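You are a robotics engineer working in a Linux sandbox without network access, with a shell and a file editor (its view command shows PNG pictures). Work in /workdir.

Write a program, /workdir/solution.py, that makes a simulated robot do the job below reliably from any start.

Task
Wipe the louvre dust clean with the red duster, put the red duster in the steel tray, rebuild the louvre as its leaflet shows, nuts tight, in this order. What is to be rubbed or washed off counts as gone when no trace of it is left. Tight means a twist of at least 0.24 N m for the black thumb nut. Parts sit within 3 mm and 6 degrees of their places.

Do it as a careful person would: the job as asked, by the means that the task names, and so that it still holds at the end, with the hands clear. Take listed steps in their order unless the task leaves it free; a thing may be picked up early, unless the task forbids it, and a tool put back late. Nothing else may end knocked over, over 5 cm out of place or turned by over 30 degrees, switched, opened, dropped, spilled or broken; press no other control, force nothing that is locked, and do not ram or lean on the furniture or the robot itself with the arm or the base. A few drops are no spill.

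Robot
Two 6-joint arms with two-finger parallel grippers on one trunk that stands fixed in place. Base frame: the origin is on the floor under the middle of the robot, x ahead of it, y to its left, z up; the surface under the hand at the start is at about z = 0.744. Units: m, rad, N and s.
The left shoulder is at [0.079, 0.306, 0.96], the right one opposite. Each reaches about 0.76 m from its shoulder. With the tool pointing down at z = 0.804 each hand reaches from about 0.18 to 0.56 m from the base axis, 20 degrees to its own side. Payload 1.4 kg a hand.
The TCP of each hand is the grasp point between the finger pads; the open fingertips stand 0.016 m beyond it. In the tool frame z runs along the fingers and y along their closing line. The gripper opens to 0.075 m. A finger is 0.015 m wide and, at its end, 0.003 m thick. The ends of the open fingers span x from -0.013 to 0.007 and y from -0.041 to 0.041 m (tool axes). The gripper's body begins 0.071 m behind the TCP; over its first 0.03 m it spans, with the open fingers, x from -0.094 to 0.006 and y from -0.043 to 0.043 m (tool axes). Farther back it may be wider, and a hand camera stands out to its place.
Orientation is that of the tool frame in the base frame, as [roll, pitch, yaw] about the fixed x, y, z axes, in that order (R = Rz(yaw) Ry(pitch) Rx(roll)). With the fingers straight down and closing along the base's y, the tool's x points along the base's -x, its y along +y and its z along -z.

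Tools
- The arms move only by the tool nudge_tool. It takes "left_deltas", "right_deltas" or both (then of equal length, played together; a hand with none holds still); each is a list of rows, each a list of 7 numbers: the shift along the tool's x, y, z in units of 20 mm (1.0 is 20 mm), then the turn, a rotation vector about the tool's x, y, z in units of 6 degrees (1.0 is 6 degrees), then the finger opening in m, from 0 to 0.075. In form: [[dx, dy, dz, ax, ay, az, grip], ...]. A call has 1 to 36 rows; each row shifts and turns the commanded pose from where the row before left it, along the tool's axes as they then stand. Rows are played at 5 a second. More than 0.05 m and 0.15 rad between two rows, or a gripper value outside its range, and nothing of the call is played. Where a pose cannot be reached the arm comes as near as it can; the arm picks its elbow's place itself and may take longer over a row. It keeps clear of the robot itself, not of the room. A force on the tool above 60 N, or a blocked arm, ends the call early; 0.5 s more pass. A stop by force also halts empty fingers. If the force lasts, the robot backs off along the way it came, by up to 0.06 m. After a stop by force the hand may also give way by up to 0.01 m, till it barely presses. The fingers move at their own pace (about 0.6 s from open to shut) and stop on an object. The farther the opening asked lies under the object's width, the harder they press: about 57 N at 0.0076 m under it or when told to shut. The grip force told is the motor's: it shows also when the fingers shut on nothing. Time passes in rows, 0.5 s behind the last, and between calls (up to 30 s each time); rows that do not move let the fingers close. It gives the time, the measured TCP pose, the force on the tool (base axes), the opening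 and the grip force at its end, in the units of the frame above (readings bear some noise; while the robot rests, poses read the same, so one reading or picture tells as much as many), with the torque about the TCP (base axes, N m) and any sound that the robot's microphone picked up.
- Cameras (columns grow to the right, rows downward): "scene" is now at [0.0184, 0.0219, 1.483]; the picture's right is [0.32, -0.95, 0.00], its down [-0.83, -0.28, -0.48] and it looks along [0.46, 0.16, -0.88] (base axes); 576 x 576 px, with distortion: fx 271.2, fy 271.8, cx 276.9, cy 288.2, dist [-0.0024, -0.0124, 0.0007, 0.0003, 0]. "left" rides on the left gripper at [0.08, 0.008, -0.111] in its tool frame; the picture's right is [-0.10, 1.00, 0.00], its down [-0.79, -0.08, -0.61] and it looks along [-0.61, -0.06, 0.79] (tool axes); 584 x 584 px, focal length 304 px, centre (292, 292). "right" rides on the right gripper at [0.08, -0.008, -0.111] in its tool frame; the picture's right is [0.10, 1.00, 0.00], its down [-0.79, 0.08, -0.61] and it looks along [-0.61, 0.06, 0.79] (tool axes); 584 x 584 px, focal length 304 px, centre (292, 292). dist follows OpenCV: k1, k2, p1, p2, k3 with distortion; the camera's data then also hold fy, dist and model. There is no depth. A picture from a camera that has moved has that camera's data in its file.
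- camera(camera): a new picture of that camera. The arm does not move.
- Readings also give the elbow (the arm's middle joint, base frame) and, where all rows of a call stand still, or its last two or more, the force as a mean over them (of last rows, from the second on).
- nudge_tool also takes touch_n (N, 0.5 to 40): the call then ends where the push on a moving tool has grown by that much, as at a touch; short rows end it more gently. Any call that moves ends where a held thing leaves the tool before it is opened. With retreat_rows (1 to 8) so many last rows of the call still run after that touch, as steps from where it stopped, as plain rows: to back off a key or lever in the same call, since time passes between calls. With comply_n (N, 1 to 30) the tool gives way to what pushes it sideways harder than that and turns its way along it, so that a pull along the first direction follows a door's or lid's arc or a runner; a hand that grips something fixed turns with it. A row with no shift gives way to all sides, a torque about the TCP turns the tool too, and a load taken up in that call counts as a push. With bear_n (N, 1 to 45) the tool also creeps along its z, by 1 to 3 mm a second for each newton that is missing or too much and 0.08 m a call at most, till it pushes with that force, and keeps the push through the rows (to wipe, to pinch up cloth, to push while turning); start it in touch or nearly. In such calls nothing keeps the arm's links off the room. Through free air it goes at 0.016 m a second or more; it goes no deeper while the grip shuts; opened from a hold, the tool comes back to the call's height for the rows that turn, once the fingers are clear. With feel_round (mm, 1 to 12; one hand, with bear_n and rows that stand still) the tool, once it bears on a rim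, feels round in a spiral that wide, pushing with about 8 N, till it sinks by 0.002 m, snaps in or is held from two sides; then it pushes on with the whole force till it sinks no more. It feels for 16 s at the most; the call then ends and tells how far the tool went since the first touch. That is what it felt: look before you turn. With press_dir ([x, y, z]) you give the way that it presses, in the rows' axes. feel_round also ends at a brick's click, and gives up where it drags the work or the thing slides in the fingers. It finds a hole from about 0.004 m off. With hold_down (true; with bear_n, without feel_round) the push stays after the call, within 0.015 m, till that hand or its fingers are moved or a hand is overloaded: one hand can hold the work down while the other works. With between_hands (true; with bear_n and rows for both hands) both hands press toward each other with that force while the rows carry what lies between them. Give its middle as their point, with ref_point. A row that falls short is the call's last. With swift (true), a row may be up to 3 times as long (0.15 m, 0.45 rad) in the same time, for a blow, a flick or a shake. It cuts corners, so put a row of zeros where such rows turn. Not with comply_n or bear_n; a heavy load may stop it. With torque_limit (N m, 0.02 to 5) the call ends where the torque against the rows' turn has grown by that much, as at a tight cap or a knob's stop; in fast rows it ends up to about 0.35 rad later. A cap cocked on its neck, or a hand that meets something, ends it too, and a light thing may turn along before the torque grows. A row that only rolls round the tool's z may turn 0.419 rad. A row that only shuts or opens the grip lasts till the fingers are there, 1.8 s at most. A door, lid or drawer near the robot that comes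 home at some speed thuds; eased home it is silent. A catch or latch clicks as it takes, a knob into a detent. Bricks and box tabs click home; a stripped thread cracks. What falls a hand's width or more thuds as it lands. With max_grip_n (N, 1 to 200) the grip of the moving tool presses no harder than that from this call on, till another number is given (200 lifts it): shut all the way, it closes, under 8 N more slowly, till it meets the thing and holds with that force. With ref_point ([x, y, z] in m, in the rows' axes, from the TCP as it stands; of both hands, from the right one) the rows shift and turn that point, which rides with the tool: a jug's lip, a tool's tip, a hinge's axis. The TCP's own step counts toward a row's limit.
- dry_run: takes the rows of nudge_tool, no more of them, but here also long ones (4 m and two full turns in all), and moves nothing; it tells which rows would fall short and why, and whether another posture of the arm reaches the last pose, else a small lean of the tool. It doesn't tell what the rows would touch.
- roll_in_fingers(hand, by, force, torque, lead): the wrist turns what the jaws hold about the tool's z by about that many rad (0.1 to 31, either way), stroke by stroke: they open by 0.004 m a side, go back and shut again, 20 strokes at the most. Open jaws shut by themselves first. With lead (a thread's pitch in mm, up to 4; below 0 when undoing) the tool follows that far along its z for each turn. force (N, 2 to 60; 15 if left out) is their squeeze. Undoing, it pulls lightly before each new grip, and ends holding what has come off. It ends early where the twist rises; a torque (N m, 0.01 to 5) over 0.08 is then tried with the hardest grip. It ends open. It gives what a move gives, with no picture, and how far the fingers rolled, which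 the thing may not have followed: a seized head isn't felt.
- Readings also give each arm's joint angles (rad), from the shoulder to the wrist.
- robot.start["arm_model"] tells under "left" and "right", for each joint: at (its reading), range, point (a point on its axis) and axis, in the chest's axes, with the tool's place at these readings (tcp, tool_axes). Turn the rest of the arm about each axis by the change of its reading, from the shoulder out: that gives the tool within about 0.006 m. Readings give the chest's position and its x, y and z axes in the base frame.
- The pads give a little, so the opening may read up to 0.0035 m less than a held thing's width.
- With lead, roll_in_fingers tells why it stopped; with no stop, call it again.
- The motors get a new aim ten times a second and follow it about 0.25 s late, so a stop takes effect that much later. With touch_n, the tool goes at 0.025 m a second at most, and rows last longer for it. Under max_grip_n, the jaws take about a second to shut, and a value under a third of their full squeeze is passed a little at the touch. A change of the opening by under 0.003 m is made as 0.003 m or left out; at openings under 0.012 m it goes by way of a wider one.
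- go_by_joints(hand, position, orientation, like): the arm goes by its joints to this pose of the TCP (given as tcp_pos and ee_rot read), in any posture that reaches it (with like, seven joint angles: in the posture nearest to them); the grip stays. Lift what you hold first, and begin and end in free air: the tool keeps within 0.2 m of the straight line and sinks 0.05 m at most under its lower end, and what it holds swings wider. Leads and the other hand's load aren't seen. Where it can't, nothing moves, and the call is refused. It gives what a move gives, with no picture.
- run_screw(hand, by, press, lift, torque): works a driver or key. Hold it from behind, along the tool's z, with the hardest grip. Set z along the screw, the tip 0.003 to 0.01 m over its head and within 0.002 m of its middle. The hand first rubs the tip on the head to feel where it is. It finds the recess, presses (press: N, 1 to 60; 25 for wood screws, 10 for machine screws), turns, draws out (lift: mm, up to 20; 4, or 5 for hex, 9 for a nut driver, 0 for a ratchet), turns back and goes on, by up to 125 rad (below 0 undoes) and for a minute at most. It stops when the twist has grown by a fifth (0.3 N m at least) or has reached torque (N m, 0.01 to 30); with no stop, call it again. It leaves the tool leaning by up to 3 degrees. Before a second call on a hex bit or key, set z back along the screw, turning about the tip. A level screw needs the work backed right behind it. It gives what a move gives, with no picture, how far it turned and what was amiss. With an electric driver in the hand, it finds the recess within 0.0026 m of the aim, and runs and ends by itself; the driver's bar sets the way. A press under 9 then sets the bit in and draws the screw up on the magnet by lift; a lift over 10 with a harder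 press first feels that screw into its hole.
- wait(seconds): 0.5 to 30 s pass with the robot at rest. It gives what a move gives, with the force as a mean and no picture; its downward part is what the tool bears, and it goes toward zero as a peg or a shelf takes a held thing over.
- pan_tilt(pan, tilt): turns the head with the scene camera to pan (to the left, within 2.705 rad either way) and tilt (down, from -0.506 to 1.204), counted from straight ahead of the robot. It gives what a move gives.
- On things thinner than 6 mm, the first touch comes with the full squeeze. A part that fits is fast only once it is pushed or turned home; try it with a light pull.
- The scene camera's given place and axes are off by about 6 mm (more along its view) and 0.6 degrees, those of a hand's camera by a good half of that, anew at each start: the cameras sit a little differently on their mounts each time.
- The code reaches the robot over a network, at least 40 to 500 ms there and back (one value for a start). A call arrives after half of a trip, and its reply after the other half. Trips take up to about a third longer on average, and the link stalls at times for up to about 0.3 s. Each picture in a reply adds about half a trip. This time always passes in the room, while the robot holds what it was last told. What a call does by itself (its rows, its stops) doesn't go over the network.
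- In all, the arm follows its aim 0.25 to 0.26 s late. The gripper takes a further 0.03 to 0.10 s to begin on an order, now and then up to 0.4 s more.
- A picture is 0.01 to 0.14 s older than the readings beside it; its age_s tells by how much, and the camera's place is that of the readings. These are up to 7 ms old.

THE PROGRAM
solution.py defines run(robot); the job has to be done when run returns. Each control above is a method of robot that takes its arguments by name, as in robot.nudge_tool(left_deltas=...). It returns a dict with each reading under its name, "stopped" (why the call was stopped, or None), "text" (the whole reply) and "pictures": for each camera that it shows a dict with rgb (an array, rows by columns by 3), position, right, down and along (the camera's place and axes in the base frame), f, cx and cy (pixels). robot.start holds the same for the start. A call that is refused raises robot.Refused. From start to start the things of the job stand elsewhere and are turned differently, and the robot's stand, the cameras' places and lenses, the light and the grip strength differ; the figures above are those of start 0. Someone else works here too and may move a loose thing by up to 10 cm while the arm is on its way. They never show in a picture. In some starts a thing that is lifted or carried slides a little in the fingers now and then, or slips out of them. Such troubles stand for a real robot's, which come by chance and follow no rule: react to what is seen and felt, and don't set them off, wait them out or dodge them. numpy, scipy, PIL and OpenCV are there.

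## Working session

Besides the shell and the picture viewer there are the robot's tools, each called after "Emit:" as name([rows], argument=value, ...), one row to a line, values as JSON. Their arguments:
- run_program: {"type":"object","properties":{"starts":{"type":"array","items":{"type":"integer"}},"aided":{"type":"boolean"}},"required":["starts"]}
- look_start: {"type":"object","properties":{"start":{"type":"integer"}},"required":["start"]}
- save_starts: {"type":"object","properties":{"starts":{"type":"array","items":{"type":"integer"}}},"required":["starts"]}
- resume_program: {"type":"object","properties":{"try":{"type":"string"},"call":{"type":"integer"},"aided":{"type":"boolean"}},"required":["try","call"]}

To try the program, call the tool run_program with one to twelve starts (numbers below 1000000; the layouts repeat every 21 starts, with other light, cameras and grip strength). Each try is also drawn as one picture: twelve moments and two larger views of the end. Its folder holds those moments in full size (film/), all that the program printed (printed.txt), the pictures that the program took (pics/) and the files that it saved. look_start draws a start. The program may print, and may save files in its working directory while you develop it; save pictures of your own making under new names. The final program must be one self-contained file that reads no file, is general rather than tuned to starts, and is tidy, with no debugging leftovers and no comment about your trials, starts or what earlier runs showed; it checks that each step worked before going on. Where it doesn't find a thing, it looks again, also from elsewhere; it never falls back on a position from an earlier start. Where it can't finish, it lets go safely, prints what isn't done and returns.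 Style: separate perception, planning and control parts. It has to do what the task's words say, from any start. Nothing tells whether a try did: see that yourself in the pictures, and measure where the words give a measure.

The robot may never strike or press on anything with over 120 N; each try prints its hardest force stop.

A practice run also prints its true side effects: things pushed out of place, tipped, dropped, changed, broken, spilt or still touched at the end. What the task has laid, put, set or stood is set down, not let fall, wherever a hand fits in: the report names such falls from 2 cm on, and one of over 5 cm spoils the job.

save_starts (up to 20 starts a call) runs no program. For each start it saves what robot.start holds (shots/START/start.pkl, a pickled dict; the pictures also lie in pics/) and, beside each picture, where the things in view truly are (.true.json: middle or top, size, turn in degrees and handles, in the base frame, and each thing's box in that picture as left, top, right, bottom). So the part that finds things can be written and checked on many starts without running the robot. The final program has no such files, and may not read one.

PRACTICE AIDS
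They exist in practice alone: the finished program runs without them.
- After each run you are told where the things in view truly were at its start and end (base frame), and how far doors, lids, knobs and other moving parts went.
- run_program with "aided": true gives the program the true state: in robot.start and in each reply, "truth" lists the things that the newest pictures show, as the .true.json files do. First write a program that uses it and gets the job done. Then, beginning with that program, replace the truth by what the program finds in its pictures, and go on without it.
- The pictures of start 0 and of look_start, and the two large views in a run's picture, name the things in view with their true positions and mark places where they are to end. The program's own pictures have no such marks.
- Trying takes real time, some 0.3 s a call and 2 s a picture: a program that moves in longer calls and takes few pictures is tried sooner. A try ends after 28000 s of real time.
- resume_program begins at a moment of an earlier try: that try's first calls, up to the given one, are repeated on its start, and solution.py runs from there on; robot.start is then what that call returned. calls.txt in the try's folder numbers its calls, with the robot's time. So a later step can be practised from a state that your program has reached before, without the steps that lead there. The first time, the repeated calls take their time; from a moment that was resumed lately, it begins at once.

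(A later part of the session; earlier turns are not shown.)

```bash
cd /workdir; python3 - <<'E'
f='src/60_room.py';s=open(f).read()
s=s.replace('''    def distance(points, blocks):
        """For each row of points, how near it comes to a block; nothing counts beyond 5 cm."""
        nearest = np.full(len(points), 0.05)''','''    def distance(points, blocks, limit=0.07):
        """For each row of points, how near it comes to a block; nothing counts beyond the limit."""
        nearest = np.full(len(points), limit)''')
s=s.replace('''        gaps = [self.distance(fingers, blocks), self.distance(body, blocks) - self.BODY_MARGIN,
                self.distance(apply(tools, [Kinematics.TOOL_TO_WRIST, (-0.044, 0, -0.24)]), self.tall_blocks()) + 0.05,
                body[..., 2].min(1) - TABLE - self.BODY_MARGIN]''','''        wrist = apply(tools, [Kinematics.TOOL_TO_WRIST, (-0.044, 0, -0.24)])
        gaps = [self.distance(fingers, blocks), self.distance(body, blocks) - self.BODY_MARGIN,
                self.distance(wrist, self.tall_blocks(), 0.12) - self.WRIST_RADIUS, body[..., 2].min(1) - TABLE - self.BODY_MARGIN]''')
s=s.replace("""        self.platform = Box(base @ pose([0.03, 0, 0.90]), (0.24, 0.84, 0.05))""","""        self.platform = Box(base @ pose([0.03, 0, 0.895]), (0.23, 0.83, 0.04))""")
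open(f,'w').write(s)
f='src/30_pictures.py';s=open(f).read()
s=s.replace('''    "light": lightness,
''','''    "light": lightness,
    "green over red": lambda r, g, b: np.log((g + 6) / (r + 6)),
    "blue over green": lambda r, g, b: np.log((b + 6) / (g + 6)),
''')
open(f,'w').write(s)
E
cat > src/50_finding.py <<'E'


# ======================================================================================================
# Perception: finding things
# ======================================================================================================

BARE_FRAME = np.array([(u, v, 0) for u in range(-60, 61, 10) for v in (-158, -150, 150, 158)]
                      + [(u, v, 0) for u in (107, 113) for v in range(-150, 151, 10)]) * MM
BARE_TABLE = np.array([(u, v, -36) for u in (-135, -40, 0, 40, 225) for v in range(-110, 111, 10)]) * MM
WORK_AREA = (-0.22, 0.64, -0.72, 0.72)


def find_frame(picture):
    """The frame's pose in the base frame from a scene picture, or None."""
    view = TopView(picture, 0.744 - TABLE, (0.1, 0.8, -0.6, 0.8), 0.005)
    whiteness = picture.rgb.min(2)
    whiteness = np.clip(whiteness / np.percentile(view.read(whiteness)[view.seen], 95), 0, 1)
    rails = [(-103, -75, -165, 165), (75, 119, -165, 165), (-103, 158, -165, -132), (-103, 158, 132, 165)]
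    places = view.matches(whiteness, rails, [(-130, 185, -190, 190)], span(45, 3) * DEG, 0.1, (20, 20), 4)
    fits = [Fit(picture, FRAME, place, spread((0.6, 0.6, 2), (6, 6, 10))) for place in places]
    best = max(fits, key=lambda fit: fit.matched, default=None)
    return best.place if best and best.matched > 0.6 * best.total else None


def white_in(picture, screens):
    """The colour of the frame's top in this picture, or None if too little of it shows."""
    points = BARE_FRAME[picture.shows(BARE_FRAME, screens)]
    if len(points) < 12:
        return None
    colours = picture.read(picture.raw, picture.project(points))
    white = np.median(colours[colours.sum(1) >= np.median(colours.sum(1))], 0)
    return white / white.mean() if 60 < white.max() < 248 else None


def hue_of(picture):
    return np.dstack([picture.tone("green over red"), picture.tone("blue over green")])


def opened(mask, cells):
    return cv2.morphologyEx(mask.astype(np.uint8), cv2.MORPH_OPEN, np.ones((cells, cells), np.uint8)) > 0


def closed(mask, cells):
    return cv2.morphologyEx(mask.astype(np.uint8), cv2.MORPH_CLOSE, np.ones((cells, cells), np.uint8)) > 0


def largest_patch(mask):
    labels, count = ndimage.label(mask)
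    return labels == 1 + np.bincount(labels[mask]).argmax() - 1 if count else mask


def find_furniture(picture):
    """The table's extent, and blocks for the leaflet that leans on it behind the frame."""
    view = TopView(picture, TABLE, WORK_AREA, 0.004)
    hue = cv2.GaussianBlur(view.read(hue_of(picture)), (0, 0), 1)
    own_hue = np.median(picture.read(hue_of(picture), picture.project(BARE_TABLE[picture.shows(BARE_TABLE, FRAME_BLOCKS)])), 0)
    green = norm(hue - own_hue) < 0.42 * norm(own_hue)
    cells = view.points[opened(green & view.seen & (view.points[..., 0] > -0.1), 7)]
    table = np.array([-0.16, np.percentile(cells[:, 0], 99.7), *np.percentile(cells[:, 1], [0.1, 99.9])])

    light = view.read(picture.tone("light"))
    paper = (light > 1.25 * np.median(light[green])) & (norm(hue) < 0.6 * norm(own_hue)) & view.seen
    paper &= (view.points[..., 0] > 0.2) & (view.points[..., 0] < table[1])
    paper = largest_patch(opened(closed(opened(paper, 2), 5), 12))
    if paper.sum() < 1500:
        return table, []
    columns = np.flatnonzero(paper.any(0))
    foot = view.points[paper.argmax(0)[columns], columns]
    lines = []
    for yaw in span(30, 0.5) * DEG:
        ahead = foot @ rot_about(2, yaw)[:, 0]
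        lines.append(((ahead < np.percentile(ahead, 8) + 0.007).sum(), yaw, np.percentile(ahead, 8)))
    _, yaw, ahead = max(lines)
    local = foot @ rot_about(2, yaw)
    ends = local[local[:, 0] < ahead + 0.015, 1]
    middle = flat_pose(0, 0, TABLE, yaw) @ pose([ahead, (ends.min() + ends.max()) / 2, 0], rot_about(1, 25 * DEG))
    return table, [Box(middle @ pose([0.1, 0, 0.31]), (0.2, max(np.ptp(ends), 0.42) + 0.02, 0.33))]
E
cat > src/80_cell.py <<'E'


# ======================================================================================================
# Control: looking, and moving through the room
# ======================================================================================================


class Workplace:
    """The two arms, the cameras and what is known of the room. One arm works while the other is parked."""

    def __init__(self, robot):
        self.robot = robot
        self.arms = [Arm(robot, "left", 1), Arm(robot, "right", -1)]
        self.scene_whites, self.held = [], None
        self.base = inv(self.frame_in_base())
        self.room = Room(self.base)
        for arm in self.arms:
            mount = camera_mount(Picture(robot.start["pictures"][arm.name]), arm.reading, arm.opening)
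            arm.calibration = Calibration(arm.kinematics, self.base, mount)
        self.room.table, self.room.leaflet = find_furniture(self.scene_picture(robot.start))

    def frame_in_base(self):
        place = find_frame(Picture(self.robot.start["pictures"]["scene"]))
        for pan in (0.0, 0.6, -0.6):
            if place is None:
                self.robot.pan_tilt(pan=pan, tilt=1.0)
                place = find_frame(Picture(self.robot.camera(camera="scene")["pictures"]["scene"]))
        if place is None:
            raise Trouble("the louvre's frame is not to be seen")
        return place

    def screens(self):
        """Blocks that may hide the frame's edges."""
        blocks = [thing.box(0.001) for thing in self.room.things if thing.place[2, 3] > -0.005]
        return blocks + [Box(raised(block.middle, 0.011), (0.009, 0.009, 0.022)) for block in STUD_BLOCKS]

    def register(self, picture, doubt, whites):
        """Sets a picture's camera pose by the frame's edges and its colours by the frame's white."""
        fit = Fit(picture, FRAME, pose(), doubt, picture.camera, self.screens())
        found = fit.matched > 40 and fit.share > 0.55
        if found:
            picture.camera = inv(fit.place) @ picture.camera
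            white = white_in(picture, self.screens())
            whites += [] if white is None else [white]
        picture.balance(np.median(whites, 0) if whites else np.ones(3))
        return fit if found else None

    def scene_picture(self, reply=None):
        picture = Picture((reply or self.robot.camera(camera="scene"))["pictures"]["scene"])
        picture.camera = self.base @ picture.told
        picture.cover([block.corners() for block in self.arms[0].blocks() + self.arms[1].blocks() + [self.room.platform]], 1)
        self.register(picture, spread(0.5, 5), self.scene_whites)
        return picture

    def picture(self, arm):
        """A picture from a hand's camera. Each one that shows the frame also improves the arm's calibration."""
        picture = Picture(self.robot.camera(camera=arm.name)["pictures"][arm.name])
        arm.q = arm.kinematics.inverse(picture.told @ inv(arm.told_mount))
        picture.camera = arm.calibration.camera(arm.q)
        blocks = [apply(arm.tool, corners) for corners in Hand.blocks_in_view(arm.opening)]
        picture.cover(blocks + [block.corners() for block in self.room.idle_arm + [self.room.platform]], 3)
        fit = self.register(picture, 2.25 * arm.calibration.doubt(arm.q), arm.whites)
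        if fit:
            arm.calibration.learn(arm.q, picture.camera, fit.information)
        return picture

    def way_to(self, arm, joints, load=None, grip=None):
        """Rows that take an arm to these joint angles round all that stands in the room."""
        opening = max(arm.opening, grip or 0)
        path, gap = route(self.room, arm.calibration, arm.aimed_joints, joints, opening, load)
        return arm.paced(path, 1.0 if load is None else 0.7)

    def park(self, arm):
        if not arm.parked:
            self.room.idle_arm = self.other(arm).blocks()
            arm.play(self.way_to(arm, parking_place(self.room, arm.calibration)))
            arm.parked = True
        self.room.idle_arm = arm.blocks()

    def other(self, arm):
        return self.arms[arm is self.arms[0]]

    def use(self, arm):
        """Clears the way for an arm, and calibrates it before its first work."""
        self.park(self.other(arm))
        if not arm.calibration.views:
            self.calibrate(arm)

    def look(self, arm, points, **wishes):
        joints, _ = viewpoint(self.room, arm.calibration, arm.q, points, **wishes)
        if joints is None:
            raise Trouble(f"the {arm.name} hand finds no place to look from")
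        arm.play(self.way_to(arm, joints, grip=Hand.OPEN), Hand.OPEN)
        return self.picture(arm)

    def calibrate(self, arm):
        outward = -place_of(arm.calibration.root)
        heading, side = np.arctan2(outward[1], outward[0]), arm.kinematics.side
        whole = [(-0.1, -0.13, 0), (-0.1, 0.13, 0), (0.15, 0.13, 0), (0.15, -0.13, 0)]
        self.look(arm, whole, nearest=0.3, gap=0.06)
        for u, v, turn, nearest in ((0.06, 0.1, 55, 0.2), (-0.04, 0.1, -15, 0.17), (0.05, -0.06, -55, 0.2), (0.1, 0, 10, 0.24)):
            self.look(arm, (u, side * v, 0), yaw=heading + side * turn * DEG, nearest=nearest, gap=0.04)
        if len(arm.calibration.views) < 3:
            raise Trouble(f"the {arm.name} camera does not find the frame")
E
cat > dev/log.py <<'E'
import pickle as _pk,time as _time,os as _os,traceback as _tb
np.set_printoptions(precision=2,suppress=True,linewidth=200)
SC=np.array([57.3]*3+[1000]*3)
_LOG=open('log.txt','w');_N=[0];_PICS=[];_T0=_time.time();_CELL=[None]
def LOG(*a): print(f'[{_N[0]}]',*a,file=_LOG,flush=True)
def P6(T): return np.r_[place_of(T)*1000,yaw_of(T)/DEG].round(1)
def TL(T):
    R=T[:3,:3];yaw=np.arctan2(-R[0,1],R[1,1]);return f'{(place_of(T)*1000).round(1)} yaw {yaw/DEG:.1f} tilt {np.arcsin(np.clip(-R[2,0],-1,1))/DEG:.1f} roll {np.arcsin(R[2,1])/DEG:.1f}'
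class Spy:
    def __init__(s,robot): s.r=robot;s.start=robot.start;s.Refused=robot.Refused;s.truth={};s.note(robot.start)
    def note(s,r):
        for t in r.get('truth',[]): s.truth[(t['name'],tuple(np.round(t.get('centre') or t['top'],2)))]=t
    def __getattr__(s,n):
        f=getattr(s.r,n)
        def g(**k):
            try: r=f(**k)
            except Exception as e: LOG('REFUSED',n,e);raise
            _N[0]+=1;s.note(r);s.last=r
            if r.get('stopped'): LOG('STOPPED',n,r['stopped'],{a:b for a,b in k.items() if 'deltas' not in a})
            for line in r['text'].split('\n'):
                key=line.split(':')[0]
                if not(key in r and key not in('sound',) or line.startswith(('t:','truth')) or not line.strip()) and n!='camera': LOG('TEXT',line[:300])
            return r
        return g
def wrap_method(cls,name,after):
    f=getattr(cls,name)
    def g(self,*a,**k):
        r=f(self,*a,**k);after(self,r,*a,**k);return r
    setattr(cls,name,g)
def _keep(cell,p,*a,**k):
    name=a[0].name if a and isinstance(a[0],Arm) else 'scene';arm=a[0] if name!='scene' else None
    _PICS.append(dict(n=_N[0],cam=name,camera=p.camera,blind=np.packbits(p.blind>0),shape=p.blind.shape,white=np.median((arm.whites if arm else cell.scene_whites) or [np.ones(3)],0),tool=arm.tool if arm else None,opening=arm.opening if arm else None,things=[(t.part.name,t.place,t.fitted) for t in cell.room.things],fits=[]));p.rec=_PICS[-1];_CELL[0]=cell
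    if arm: LOG('pic',name,TL(arm.tool),'frame',getattr(p,'frame',None),'rest',arm.calibration.rest*SC)
wrap_method(Workplace,'picture',_keep);wrap_method(Workplace,'scene_picture',_keep)
def _fit(f,r,picture,shape,*a,**k):
    if shape is FRAME: picture.frame=(f.matched,f.seen)
    elif hasattr(picture,'rec') and hasattr(shape,'name'): picture.rec['fits'].append((shape.name,f.place,f.matched,f.seen))
wrap_method(Fit,'__init__',_fit)
def dump(robot,**extra):
    c=_CELL[0];_pk.dump(dict(pics=_PICS,truth=list(robot.truth.values()),base=c and c.base,table=c and c.room.table,leaflet=c and [(b.middle,b.half) for b in c.room.leaflet],**extra),open('data.pkl','wb'))
E
cat > dev/e6.py <<'E'
def run(robot):
    robot=Spy(robot)
    try:
        c=Workplace(robot);L,R=c.arms
        c.park(R);c.park(L);p=c.scene_picture();c.room.table,c.room.leaflet=find_furniture(p);LOG(c.room.table)
        d=[t for t in robot.truth.values() if t['name']=='louvre dust'][0];Fi=inv(flat_pose(*d['centre'],wrap((d['yaw']+90)*DEG,np.pi))@pose([-0.135,0,-0.0005]))
        def P(name):
            out=[]
            for t in robot.truth.values():
                if t['name']==name:
                    T=Fi@flat_pose(*(t.get('centre') or t['top'])[:2],t['foot_top_z'][1] if 'foot_top_z' in t else 0.76,(t.get('yaw',0)+90*(name=='washed vane'))*DEG);out.append(T)
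            return out
        c.room.holders=[Box.between(-0.16,0.3,-0.6,0.6,-0.04,0.01)]
        ends=lambda T,l:apply(T,[(-l,0,0),(l,0,0)])
        for arm in(L,R):
            c.use(arm);todo=[]
            if arm is L: todo+=[(np.array([(u+a,v+b,TABLE) for a in(-.13,.13) for b in(-.13,.13)]),0.3,None) for u,v in((0,0.42),(0.25,0.35))]
            for name,pts,near,yaw in todo and [('survey',)+t for t in todo] or []: c.look(arm,pts,nearest=near);_PICS[-1]['name']=name
            va=P('washed vane');todo=[]
            for s in(1,-1):
                v=[T for T in va if T[1,3]*s>0]
                if v: todo.append(('rack',ends(v[0],0.084),0.13,wrap(yaw_of(v[0]),np.pi)))
            for n,l in(('trim strip',0.163),('tie bar',0.14),('red duster',0.07),('steel tray',0.07),('black thumb nut',0.02)):
                if P(n): todo.append((n,ends(P(n)[-1],l),0.13,None))
            todo.append(('dust',np.array([(0.135,-0.11,0),(0.135,0.11,0)]),0.13,None))
            for name,pts,near,yaw in todo:
                ds=[norm((pts.mean(0)-place_of(a.calibration.root))[:2]) for a in c.arms]
                if c.arms[np.argmin(ds)] is arm: c.look(arm,pts,nearest=near,yaw=yaw);_PICS[-1]['name']=name
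    except Exception: LOG(_tb.format_exc());print(_tb.format_exc()[-300:])
    dump(robot,cal=[(a.calibration.values,a.calibration.mount) for a in _CELL[0].arms])
E
cd dev; cat > t6.py <<'E'
from dv import *
ims=[]
class R: pass
for i in range(20):
    r=R();r.start=shot(i);t0=time.time();c=Workplace(r);p=c.scene_picture(r.start)
    pk=[parking_place(c.room,a.calibration) for a in c.arms]
    t1=time.time();v=[viewpoint(c.room,a.calibration,a.q,[(-0.1,-0.13,0),(-0.1,0.13,0),(0.15,0.13,0),(0.15,-0.13,0)],nearest=0.3,gap=0.06)[1] for a in c.arms]
    print(i,c.room.table,[round(q[0]/DEG) for q in pk],np.round(v,1),round(t1-t0,1),round(time.time()-t1,1),[(place_of(a.calibration.mount)*1000).round(0) for a in c.arms])
    o=canvas(p,1,True)
    for b in c.room.leaflet: wires(o,p,boxlines(b))
    wires(o,p,[np.array(e) for e in ring_of(rectangle(*c.room.table*1000),-36)],(255,255,0));ims.append(o[50:450])
sheet(ims,'a',5,0.6)
E
python3 t6.py
```

```text
0 [-0.16  0.5  -0.54  0.43] [-90, -90] [1.6 1.6] 1.0 0.0 [array([  81.,    9., -115.]), array([  80.,   -7., -111.])]
1 [-0.16  0.55 -0.17  0.1 ] [0, -90] [1.3 2. ] 1.0 0.0 [array([  84.,    5., -116.]), array([  76.,  -10., -106.])]
2 [-0.16  0.55 -0.5   0.61] [-90, -90] [1.4 1.6] 1.0 0.0 [array([  84.,    9., -113.]), array([  80.,   -9., -113.])]
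3 [-0.16  0.54 -0.53  0.61] [-90, -90] [1.6 1.6] 1.0 0.0 [array([  83.,   11., -113.]), array([  81.,   -6., -113.])]
4 [-0.16  0.55 -0.08  0.61] [-20, -90] [1.8 1.6] 0.9 0.0 [array([  81.,    6., -113.]), array([  80.,   -6., -115.])]
5 [-0.16  0.55 -0.35  0.6 ] [-90, -90] [2.8 2. ] 1.0 0.0 [array([  80.,   10., -107.]), array([  77.,   -8., -109.])]
6 [-0.16  0.55 -0.3   0.61] [-20, -90] [1.6 1.7] 1.0 0.0 [array([  80.,    6., -111.]), array([  81.,   -8., -114.])]
7 [-0.16  0.32 -0.1   0.37] [0, -90] [1.6 1.4] 1.0 0.0 [array([  85.,    8., -111.]), array([  81.,  -11., -113.])]
8 [-0.16  0.34 -0.58  0.15] [10, -90] [1.2 1.6] 1.0 0.0 [array([  80.,    8., -108.]), array([  83.,   -6., -113.])]
9 [-0.16  0.55 -0.6   0.61] [-90, -90] [2.8 1.9] 1.0 0.0 [array([  77.,    8., -113.]), array([  84.,   -7., -114.])]
10 [-0.16  0.54 -0.59  0.52] [-90, -90] [1.5 1.6] 1.0 0.0 [array([  84.,    6., -114.]), array([  84.,   -8., -115.])]
11 [-0.16  0.55 -0.61  0.61] [-90, -90] [1.4 1.6] 1.1 0.0 [array([  81.,    7., -117.]), array([  81.,   -8., -110.])]
12 [-0.16  0.3  -0.11  0.13] [20, -90] [1.8 1.6] 1.0 0.0 [array([  76.,    9., -109.]), array([  81.,   -8., -103.])]
13 [-0.16  0.54 -0.12  0.61] [-20, -90] [1.7 1.5] 1.0 0.0 [array([  83.,   10., -113.]), array([  83.,   -9., -108.])]
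14 [-0.16  0.31 -0.16  0.16] [-20, -90] [1.5 2. ] 1.1 0.0 [array([  84.,    7., -109.]), array([  78.,   -7., -107.])]
15 [-0.16  0.32 -0.09  0.21] [20, -90] [1.8 1.6] 1.0 0.0 [array([  86.,    7., -115.]), array([  82.,   -5., -116.])]
16 [-0.16  0.55 -0.52  0.36] [-40, -90] [1.3 1.6] 1.0 0.0 [array([  83.,    9., -110.]), array([  86.,   -8., -111.])]
17 [-0.16  0.55 -0.22  0.12] [20, -90] [1.8 1.6] 1.0 0.0 [array([  82.,    7., -113.]), array([  80.,   -9., -113.])]
18 [-0.16  0.55 -0.28  0.38] [0, -90] [1.6 1.4] 1.0 0.0 [array([  79.,    8., -109.]), array([  77.,   -5., -112.])]
19 [-0.16  0.55 -0.56  0.47] [-90, -90] [1.3 1.6] 1.0 0.0 [array([  82.,    7., -110.]), array([  80.,   -9., -113.])]
```

View /workdir/v/a.png

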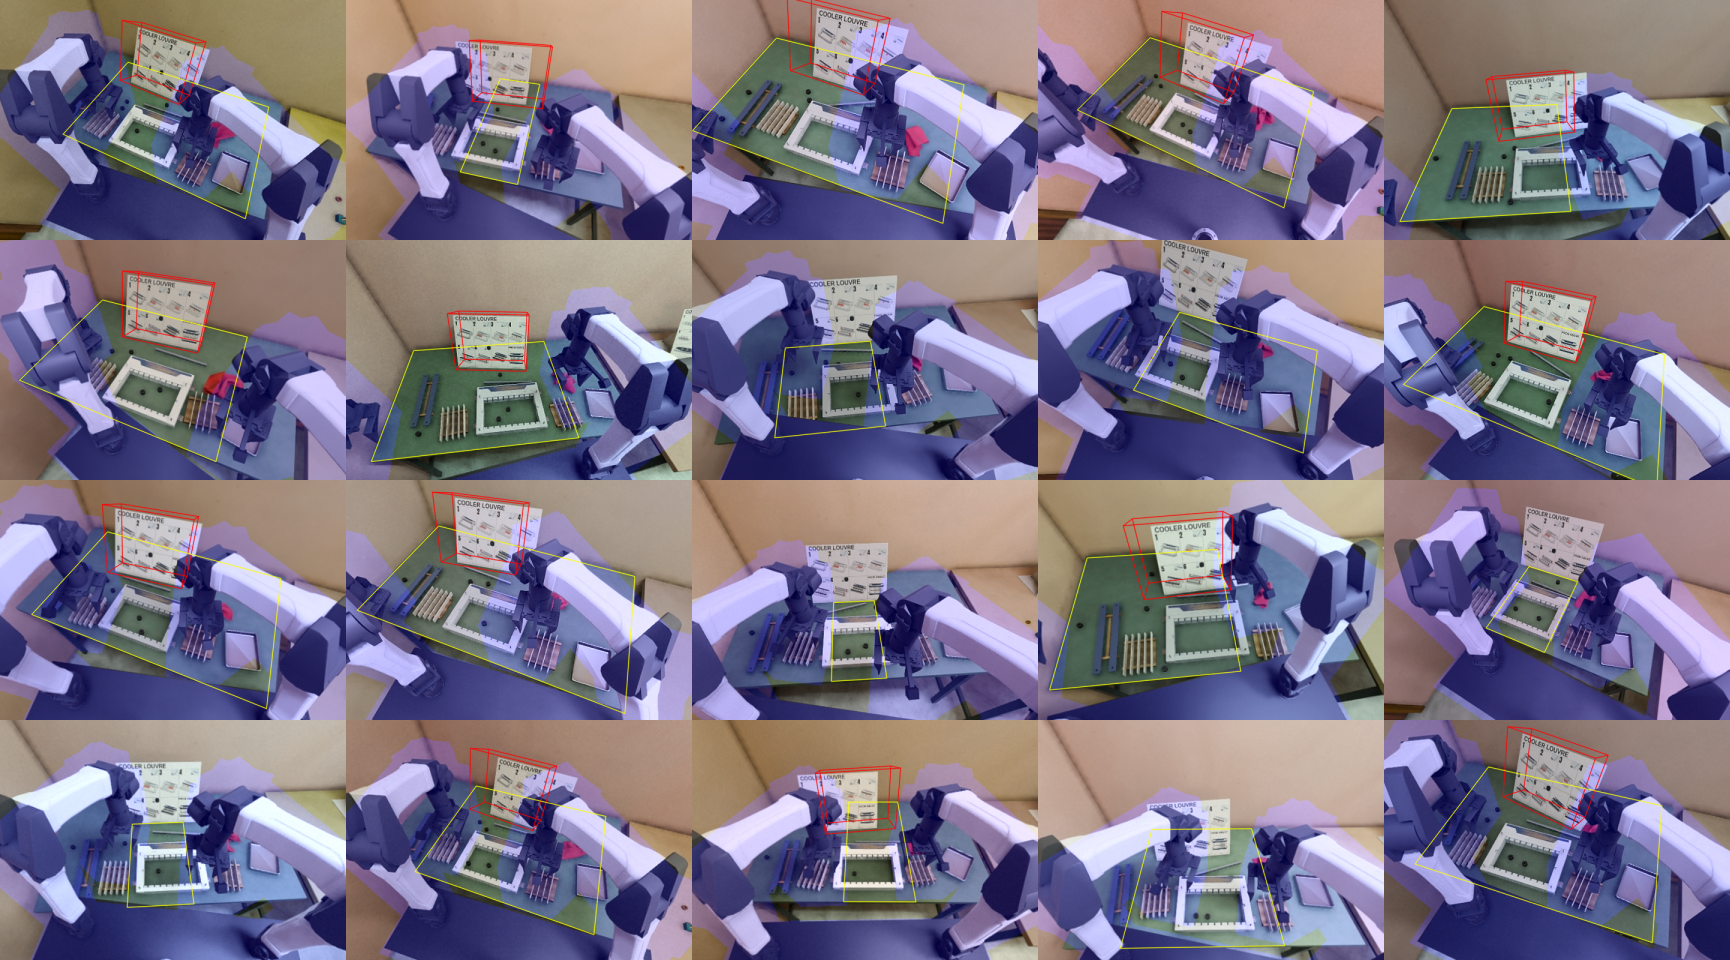

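```bash
cd /workdir; python3 - <<'E'
f='src/50_finding.py';s=open(f).read()
s=s.replace("opened(green & view.seen & (view.points[..., 0] > -0.1), 7)","opened(green & (view.points[..., 0] > -0.1), 5)")
s=s.replace("np.percentile(cells[:, 0], 99.7), *np.percentile(cells[:, 1], [0.1, 99.9])","np.percentile(cells[:, 0], 99.9), *np.percentile(cells[:, 1], [0.05, 99.95])")
s=s.replace("labels == 1 + np.bincount(labels[mask]).argmax() - 1 if count","labels == np.bincount(labels[mask]).argmax() if count")
open(f,'w').write(s)
f='src/70_arm.py';s=open(f).read()
a=s.index('    def blocks(self):');b=s.index('    def rows_to')
s=s[:a]+'''    def links(self):
        joints = apply(self.calibration.base(self.calibration.values), self.kinematics.chain(self.q)[0])
        return [(joints[i], joints[i + 1]) for i in (1, 2, 3)]

    def blocks(self):
        """The links and the hand, with some room round them."""
        hand = Box(self.tool @ pose([0.005, 0, 0.03]), (0.24, 0.15, 0.26))
        return [Box.round_line(a, b, 0.05) for a, b in self.links()] + [hand]

    def silhouette(self):
        """Convex sets of points that cover the arm in a picture."""
        ball = np.array([way for way in itertools.product((-1, 0, 1), repeat=3) if any(way)])
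        ball = 0.058 * ball / norm(ball)[:, None]
        hand = Hand.blocks_in_view(self.opening) + [Hand.MOTOR.corners(), np.vstack([Hand.CAMERA.corners(), Hand.MOTOR.corners()[:4]])]
        return [np.vstack([a + ball, b + ball]) for a, b in self.links()] + [apply(self.tool, points) for points in hand]

'''+s[b:]
open(f,'w').write(s)
f='src/80_cell.py';s=open(f).read()
s=s.replace("picture.cover([block.corners() for block in self.arms[0].blocks() + self.arms[1].blocks() + [self.room.platform]], 1)","picture.cover(self.arms[0].silhouette() + self.arms[1].silhouette() + [self.room.platform.corners()], 6)")
s=s.replace("""        picture.cover(blocks + [block.corners() for block in self.room.idle_arm + [self.room.platform]], 3)
""","""        picture.cover(blocks, 3)
        picture.cover(self.other(arm).silhouette() + [self.room.platform.corners()], 10)
""")
s=s.replace("""        self.room.table, self.room.leaflet = find_furniture(self.scene_picture(robot.start))
""","""        self.room.table, self.room.leaflet = find_furniture(self.scene_picture(robot.start))

    def clear_view(self):
        \"\"\"Parks both arms, turns the head to the frame and takes stock of the furniture.\"\"\"
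        frame = place_of(inv(self.base))
        self.robot.pan_tilt(pan=float(np.arctan2(frame[1], frame[0] + 0.05) / 2), tilt=1.0)
        for arm in self.arms[::-1]:
            self.park(arm)
        picture = self.scene_picture()
        table, self.room.leaflet = find_furniture(picture)
        if table[3] > self.room.table[3] + 0.05:
            self.arms[0].parked = False
        self.room.table = np.r_[table[0], max(table[1], self.room.table[1]), table[2], max(table[3], self.room.table[3])]
        return picture if self.arms[0].parked else self.clear_view()
""")
open(f,'w').write(s)
f='dev/e6.py';s=open(f).read()
s=s.replace("c.park(R);c.park(L);p=c.scene_picture();c.room.table,c.room.leaflet=find_furniture(p);","c.clear_view();")
open(f,'w').write(s)
E
cd dev; python3 t6.py | cut -c1-45 | paste - - ; python3 build.py log.py e6.py
```

```text
0 [-0.16  0.55 -0.61  0.61] [-90, -90] [1.6 1	1 [-0.16  0.55 -0.62  0.6 ] [-90, -90] [1.3 2
2 [-0.16  0.56 -0.61  0.61] [-90, -90] [1.4 1	3 [-0.16  0.55 -0.61  0.61] [-90, -90] [1.6 1
4 [-0.16  0.55 -0.57  0.61] [-20, -90] [1.8 1	5 [-0.16  0.56 -0.61  0.61] [-90, -90] [2.8 2
6 [-0.16  0.55 -0.62  0.61] [-20, -90] [1.6 1	7 [-0.16  0.56 -0.63  0.61] [-50, -90] [1.6 1
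8 [-0.16  0.54 -0.61  0.58] [-90, -90] [1.2 1	9 [-0.16  0.56 -0.61  0.61] [-90, -90] [2.8 1
10 [-0.16  0.54 -0.61  0.61] [-90, -90] [1.5 	11 [-0.16  0.56 -0.62  0.61] [-90, -90] [1.4 
12 [-0.16  0.55 -0.62  0.61] [-50, -90] [1.7 	13 [-0.16  0.54 -0.61  0.61] [-20, -90] [1.7 
14 [-0.16  0.56 -0.61  0.6 ] [-90, -90] [1.5 	15 [-0.16  0.55 -0.62  0.62] [-40, -90] [1.7 
16 [-0.16  0.55 -0.61  0.61] [-90, -90] [1.3 	17 [-0.16  0.55 -0.62  0.61] [-30, -90] [1.7 
18 [-0.16  0.55 -0.62  0.6 ] [-50, -90] [1.6 	19 [-0.16  0.55 -0.61  0.61] [-90, -90] [1.3 
```

Emit:
run_program(starts=[4,5], aided=true)

```text
start 4: the program ran to its end; ended at 83 s after 45 calls; force stops 0; side effects: none; picture: runs/008_start4/film.png
truly, at the start (base frame, m): red duster middle [0.557, -0.413, 0.752], its own corners [[0.574, -0.342, 0.751], [0.588, -0.407, 0.742], [0.666, -0.46, 0.744], [0.535, -0.357, 0.752]], 34% lying open; louvre dust middle [0.581, -0.15, 0.778], turned -101.0 degrees; steel tray top [0.362, -0.579, 0.745], turned -88.0 degrees; washed vane middle [0.489, 0.202, 0.762], turned -101.0 degrees; washed vane middle [0.484, 0.176, 0.762], turned -101.0 degrees; washed vane middle [0.479, 0.151, 0.762], turned -101.0 degrees; washed vane middle [0.474, 0.125, 0.762], turned -101.0 degrees; washed vane middle [0.469, 0.1, 0.762], turned -101.0 degrees; washed vane middle [0.361, -0.34, 0.762], turned -107.0 degrees; washed vane middle [0.354, -0.365, 0.762], turned -107.0 degrees; washed vane middle [0.347, -0.39, 0.762], turned -107.0 degrees; washed vane middle [0.339, -0.415, 0.762], turned -107.0 degrees; tie bar middle [0.644, -0.225, 0.749], turned -87.0 degrees; trim strip middle [0.61, 0.288, 0.756], turned -11.0 degrees; trim strip middle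 [0.598, 0.23, 0.756], turned -11.0 degrees; black thumb nut middle [0.379, 0.069, 0.748], turned 94.0 degrees
truly, at the end (base frame, m): red duster middle [0.557, -0.413, 0.752], its own corners [[0.574, -0.342, 0.751], [0.588, -0.407, 0.742], [0.666, -0.46, 0.744], [0.535, -0.357, 0.752]], 34% lying open; louvre dust middle [0.581, -0.15, 0.778], turned -101.0 degrees; steel tray top [0.362, -0.579, 0.745], turned -88.0 degrees; washed vane middle [0.489, 0.202, 0.762], turned -101.0 degrees; washed vane middle [0.484, 0.176, 0.762], turned -101.0 degrees; washed vane middle [0.479, 0.151, 0.762], turned -101.0 degrees; washed vane middle [0.474, 0.125, 0.762], turned -101.0 degrees; washed vane middle [0.469, 0.1, 0.762], turned -101.0 degrees; washed vane middle [0.361, -0.34, 0.762], turned -107.0 degrees; washed vane middle [0.354, -0.365, 0.762], turned -107.0 degrees; washed vane middle [0.347, -0.39, 0.762], turned -107.0 degrees; washed vane middle [0.339, -0.415, 0.762], turned -107.0 degrees; tie bar middle [0.644, -0.225, 0.749], turned -87.0 degrees; trim strip middle [0.61, 0.288, 0.756], turned -11.0 degrees; trim strip middle [0.598, 0.23, 0.756], turned -11.0 degrees; black thumb nut middle [0.379, 0.069, 0.748], turned 94.0 degrees

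start 5: the program ran to its end; ended at 90 s after 45 calls; force stops 0; side effects: none; picture: runs/008_start5/film.png
truly, at the start (base frame, m): red duster middle [0.548, 0.13, 0.76], its own corners [[0.467, 0.152, 0.758], [0.519, 0.087, 0.748], [0.565, 0.037, 0.758], [0.633, 0.162, 0.751]], 43% lying open; louvre dust middle [0.443, 0.412, 0.784], turned -76.0 degrees; steel tray top [0.415, -0.033, 0.751], turned -86.0 degrees; washed vane middle [0.236, 0.689, 0.768], turned -77.0 degrees; washed vane middle [0.242, 0.663, 0.768], turned -77.0 degrees; washed vane middle [0.248, 0.638, 0.768], turned -77.0 degrees; washed vane middle [0.253, 0.613, 0.768], turned -77.0 degrees; washed vane middle [0.259, 0.587, 0.768], turned -77.0 degrees; washed vane middle [0.363, 0.174, 0.768], turned -68.0 degrees; washed vane middle [0.372, 0.15, 0.768], turned -68.0 degrees; washed vane middle [0.382, 0.126, 0.768], turned -68.0 degrees; washed vane middle [0.392, 0.102, 0.768], turned -68.0 degrees; tie bar middle [0.581, 0.385, 0.755], turned -78.0 degrees; trim strip middle [0.246, 0.857, 0.762], turned 0.0 degrees; trim strip middle [0.246, 0.797, 0.762], turned 0.0 degrees; black thumb nut middle [0.406, 0.701, 0.753], turned -48.0 degrees
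truly, at the end (base frame, m): red duster middle [0.548, 0.13, 0.76], its own corners [[0.467, 0.152, 0.758], [0.519, 0.087, 0.748], [0.565, 0.037, 0.758], [0.633, 0.162, 0.751]], 43% lying open; louvre dust middle [0.443, 0.412, 0.784], turned -76.0 degrees; steel tray top [0.415, -0.033, 0.751], turned -86.0 degrees; washed vane middle [0.236, 0.689, 0.768], turned -77.0 degrees; washed vane middle [0.242, 0.663, 0.768], turned -77.0 degrees; washed vane middle [0.248, 0.638, 0.768], turned -77.0 degrees; washed vane middle [0.253, 0.613, 0.768], turned -77.0 degrees; washed vane middle [0.259, 0.587, 0.768], turned -77.0 degrees; washed vane middle [0.363, 0.174, 0.768], turned -68.0 degrees; washed vane middle [0.372, 0.15, 0.768], turned -68.0 degrees; washed vane middle [0.382, 0.126, 0.768], turned -68.0 degrees; washed vane middle [0.392, 0.102, 0.768], turned -68.0 degrees; tie bar middle [0.581, 0.385, 0.755], turned -78.0 degrees; trim strip middle [0.246, 0.857, 0.762], turned 0.0 degrees; trim strip middle [0.246, 0.797, 0.762], turned 0.0 degrees; black thumb nut middle [0.406, 0.701, 0.753], turned -48.0 degrees
```

```bash
cd /workdir/dev; cat >> dv.py <<'E'
def rundir(run): return glob.glob(f'/workdir/runs/{run}')[0].split('/')[-1]
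def data(run): return pickle.load(open(f'/workdir/runs/{rundir(run)}/data.pkl','rb'))
def getpic(run,rec):
    p=Picture(rawpic(rundir(run),f"{rec['n']:03d}_{rec['cam']}"));p.camera=rec['camera'];p.blind=np.unpackbits(rec['blind'])[:np.prod(rec['shape'])].reshape(rec['shape']);p.balance(rec['white']);return p
def label(o,t): cv2.putText(o,str(t),(4,18),0,0.6,(255,255,0),2);return o
E
grep -v TEXT ../runs/008_start4/log.txt | cut -c1-170; grep TEXT ../runs/008_start4/log.txt | cut -d' ' -f2- | cut -c1-60 | sort | uniq -c | sort -rn | head -5; python3 - <<'E'
from dv import *
ims=[]
for run in('008_start4','008_start5'):
    for r in data(run)['pics']:
        if r['n'] and (r.get('name') or r['cam']=='scene'): ims.append(label(canvas(getpic(run,r),1,True),(r['n'],r.get('name')))[:440])
sheet(ims,'a',5,0.6)
E
```

```text
[4] [-0.16  0.55 -0.62  0.61]
[6] pic left [-147.1    0.7  263.2] yaw -5.3 tilt 28.8 roll -0.3 frame (668, 685) rest [-0.    0.    0.   -0.03  0.01 -0.  ]
[8] pic left [ 56.8  89.7 110.1] yaw 19.5 tilt 36.1 roll -0.8 frame (280, 286) rest [ 0.02 -0.13 -0.04  0.35  0.06 -0.01]
[10] pic left [-16.4  75.8  62.7] yaw -43.9 tilt 16.9 roll 0.4 frame (523, 524) rest [ 0.03  0.12 -0.08  0.84 -0.17 -0.09]
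[12] pic left [ 38.7 -39.4 104.7] yaw -67.2 tilt 45.4 roll 0.7 frame (300, 304) rest [-0.03  0.05  0.01  0.31  0.3  -0.51]
[14] pic left [ 34.5  26.5 152.5] yaw -32.2 tilt 35.1 roll -0.1 frame (393, 395) rest [-0.04 -0.23 -0.01 -1.28 -0.05 -0.21]
[16] pic left [-173.7  385.7  307.4] yaw 8.8 tilt 17.9 roll -0.3 frame (405, 411) rest [ 0.1  -0.16 -0.03  0.53  0.44  0.15]
[18] pic left [ 38.5 344.4 189.2] yaw 0.5 tilt 35.8 roll -0.1 frame (100, 102) rest [-0.08  0.11 -0.01  0.39 -0.18 -0.32]
[20] pic left [-62.4 325.6 192.2] yaw -1.9 tilt 9.3 roll 0.0 frame (397, 397) rest [ 0.03  0.   -0.11  0.64  0.01  0.03]
[22] pic left [ 40.9 421.7 117.3] yaw -56.6 tilt 26.6 roll 0.3 frame (383, 386) rest [-0.03 -0.14 -0.02  0.01  0.36  0.52]
[24] pic left [-61.  149.2  88.1] yaw -25.0 tilt 0.4 roll -0.5 frame (330, 330) rest [ 0.04 -0.07 -0.03  0.08  0.6  -0.22]
[27] pic right [ -18.2 -173.8  262.8] yaw 78.2 tilt 26.6 roll 0.5 frame (676, 678) rest [ 0.    0.01  0.01 -0.06  0.04 -0.02]
[29] pic right [ 108.8 -125.8   90.9] yaw -25.9 tilt -0.2 roll 0.5 frame (273, 276) rest [-0.11 -0.12  0.03  0.05 -0.27 -0.32]
[31] pic right [ -9.  -54.6  85.4] yaw 54.2 tilt -1.1 roll -0.3 frame (404, 407) rest [ 0.04 -0.04 -0.08 -0.44  0.23 -0.15]
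[33] pic right [49.2 81.7 99.8] yaw 81.6 tilt 17.7 roll -0.7 frame (306, 307) rest [ 0.11  0.01 -0.07  0.36  0.32 -0.63]
[35] pic right [ 99.3  13.9 126.6] yaw 29.5 tilt 17.8 roll 0.4 frame (332, 336) rest [-0.11  0.38 -0.2   1.97  0.36  0.32]
[37] pic right [ -30.1 -199.2   61. ] yaw 48.0 tilt -0.4 roll 0.5 frame (200, 200) rest [-0.07  0.12 -0.1   0.69  1.08  0.88]
[39] pic right [204.5 -61.2 100.7] yaw 17.6 tilt 27.1 roll -0.1 frame (86, 103) rest [ 0.21 -0.3   0.19  0.24 -1.52  0.71]
[41] pic right [ 164.4 -220.3   57.1] yaw 72.5 tilt 8.5 roll 0.7 frame (221, 225) rest [ 0.09  0.19  0.26  0.67 -0.18 -0.28]
[43] pic right [  44.2 -466.4   55.4] yaw -16.4 tilt 8.4 roll 0.5 frame (0, 0) rest [ 0.09  0.19  0.26  0.67 -0.18 -0.28]
[45] pic right [171.6   5.2  67.2] yaw -3.3 tilt 27.8 roll 0.7 frame (116, 175) rest [-0.45  0.14  0.05  0.54 -0.2   0.35]Traceback (most recent call last):
  File "<stdin>", line 5, in <module>
  File "/workdir/dev/dv.py", line 38, in getpic
    p=Picture(rawpic(rundir(run),f"{rec['n']:03d}_{rec['cam']}"));p.camera=rec['camera'];p.blind=np.unpackbits(rec['blind'])[:np.prod(rec['shape'])].reshape(rec['shape']);p.balance(rec['white']);return p
              ~~~~~~^^^^^^^^^^^^^^^^^^^^^^^^^^^^^^^^^^^^^^^^^^^^
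  File "/workdir/dev/dv.py", line 28, in rawpic
    d=json.load(open(f'/workdir/runs/{run}/pics/{n}.json'));d['rgb']=np.array(Image.open(f'/workdir/runs/{run}/pics/{n}.png').convert('RGB'));return d
                ~~~~^^^^^^^^^^^^^^^^^^^^^^^^^^^^^^^^^^^^^^
FileNotFoundError: [Errno 2] No such file or directory: '/workdir/runs/008_start4/pics/004_scene.json'
```

View /workdir/v/a.png

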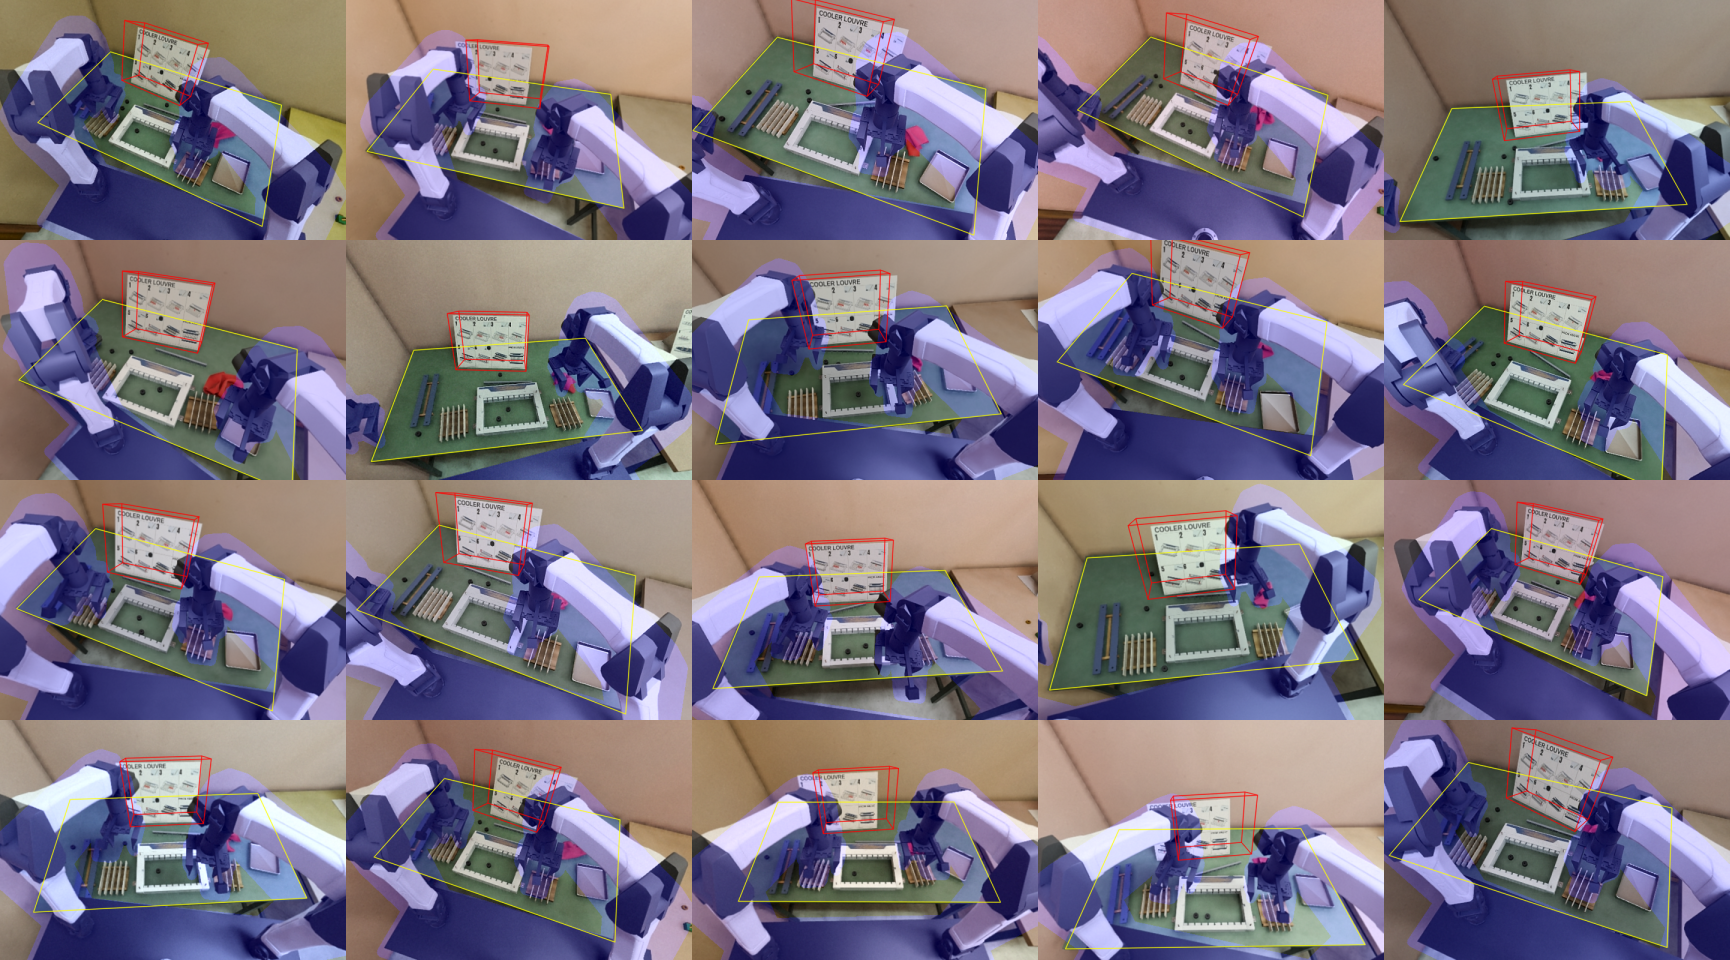

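```bash
cd /workdir/dev; ls ../runs/008_start4/pics | grep png | tr '\n' ' '; head -8 ../runs/008_start4/calls.txt; python3 - <<'E'
s=open('dv.py').read()
s=s.replace("""def data(run): return pickle.load(open(f'/workdir/runs/{rundir(run)}/data.pkl','rb'))""","""def data(run):
    d=pickle.load(open(f'/workdir/runs/{rundir(run)}/data.pkl','rb'))
    fs=[f.split('/')[-1][:-4] for f in glob.glob(f'/workdir/runs/{rundir(run)}/pics/*.png')];fs=sorted((f for f in fs if int(f.split('_')[0])),key=lambda f:int(f.split('_')[0]))
    live=[r for r in d['pics'] if r['n']]
    if len(fs)!=len(live): print('file count differs',len(fs),len(live))
    for r,f in zip(live,fs): r['file']=f
    d['pics']=[r for r in live if 'file' in r];return d""").replace("""f"{rec['n']:03d}_{rec['cam']}\"""","rec['file']")
open('dv.py','w').write(s)
E
rm ../v/a.png; python3 - <<'E'
from dv import *
ims=[]
for run in('008_start4','008_start5'):
    for r in data(run)['pics']:
        if r['n'] and (r.get('name') or r['cam']=='scene'): ims.append(label(canvas(getpic(run,r),1,True),(r['n'],r.get('name')))[:440])
sheet(ims,'a',5,0.6)
E
```

```text
000_left.png 000_right.png 000_scene.png 005_scene.png 007_left.png 010_left.png 012_left.png 015_left.png 017_left.png 020_left.png 022_left.png 025_left.png 027_left.png 030_left.png 034_right.png 037_right.png 039_right.png 042_right.png 044_right.png 047_right.png 049_right.png 052_right.png 054_right.png 057_right.png 1 2.3 s pan_tilt
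2 6.2 s nudge_tool
3 7.8 s nudge_tool
4 8.0 s camera
5 12.3 s nudge_tool
6 12.5 s camera
7 15.6 s nudge_tool
8 15.8 s camera
```

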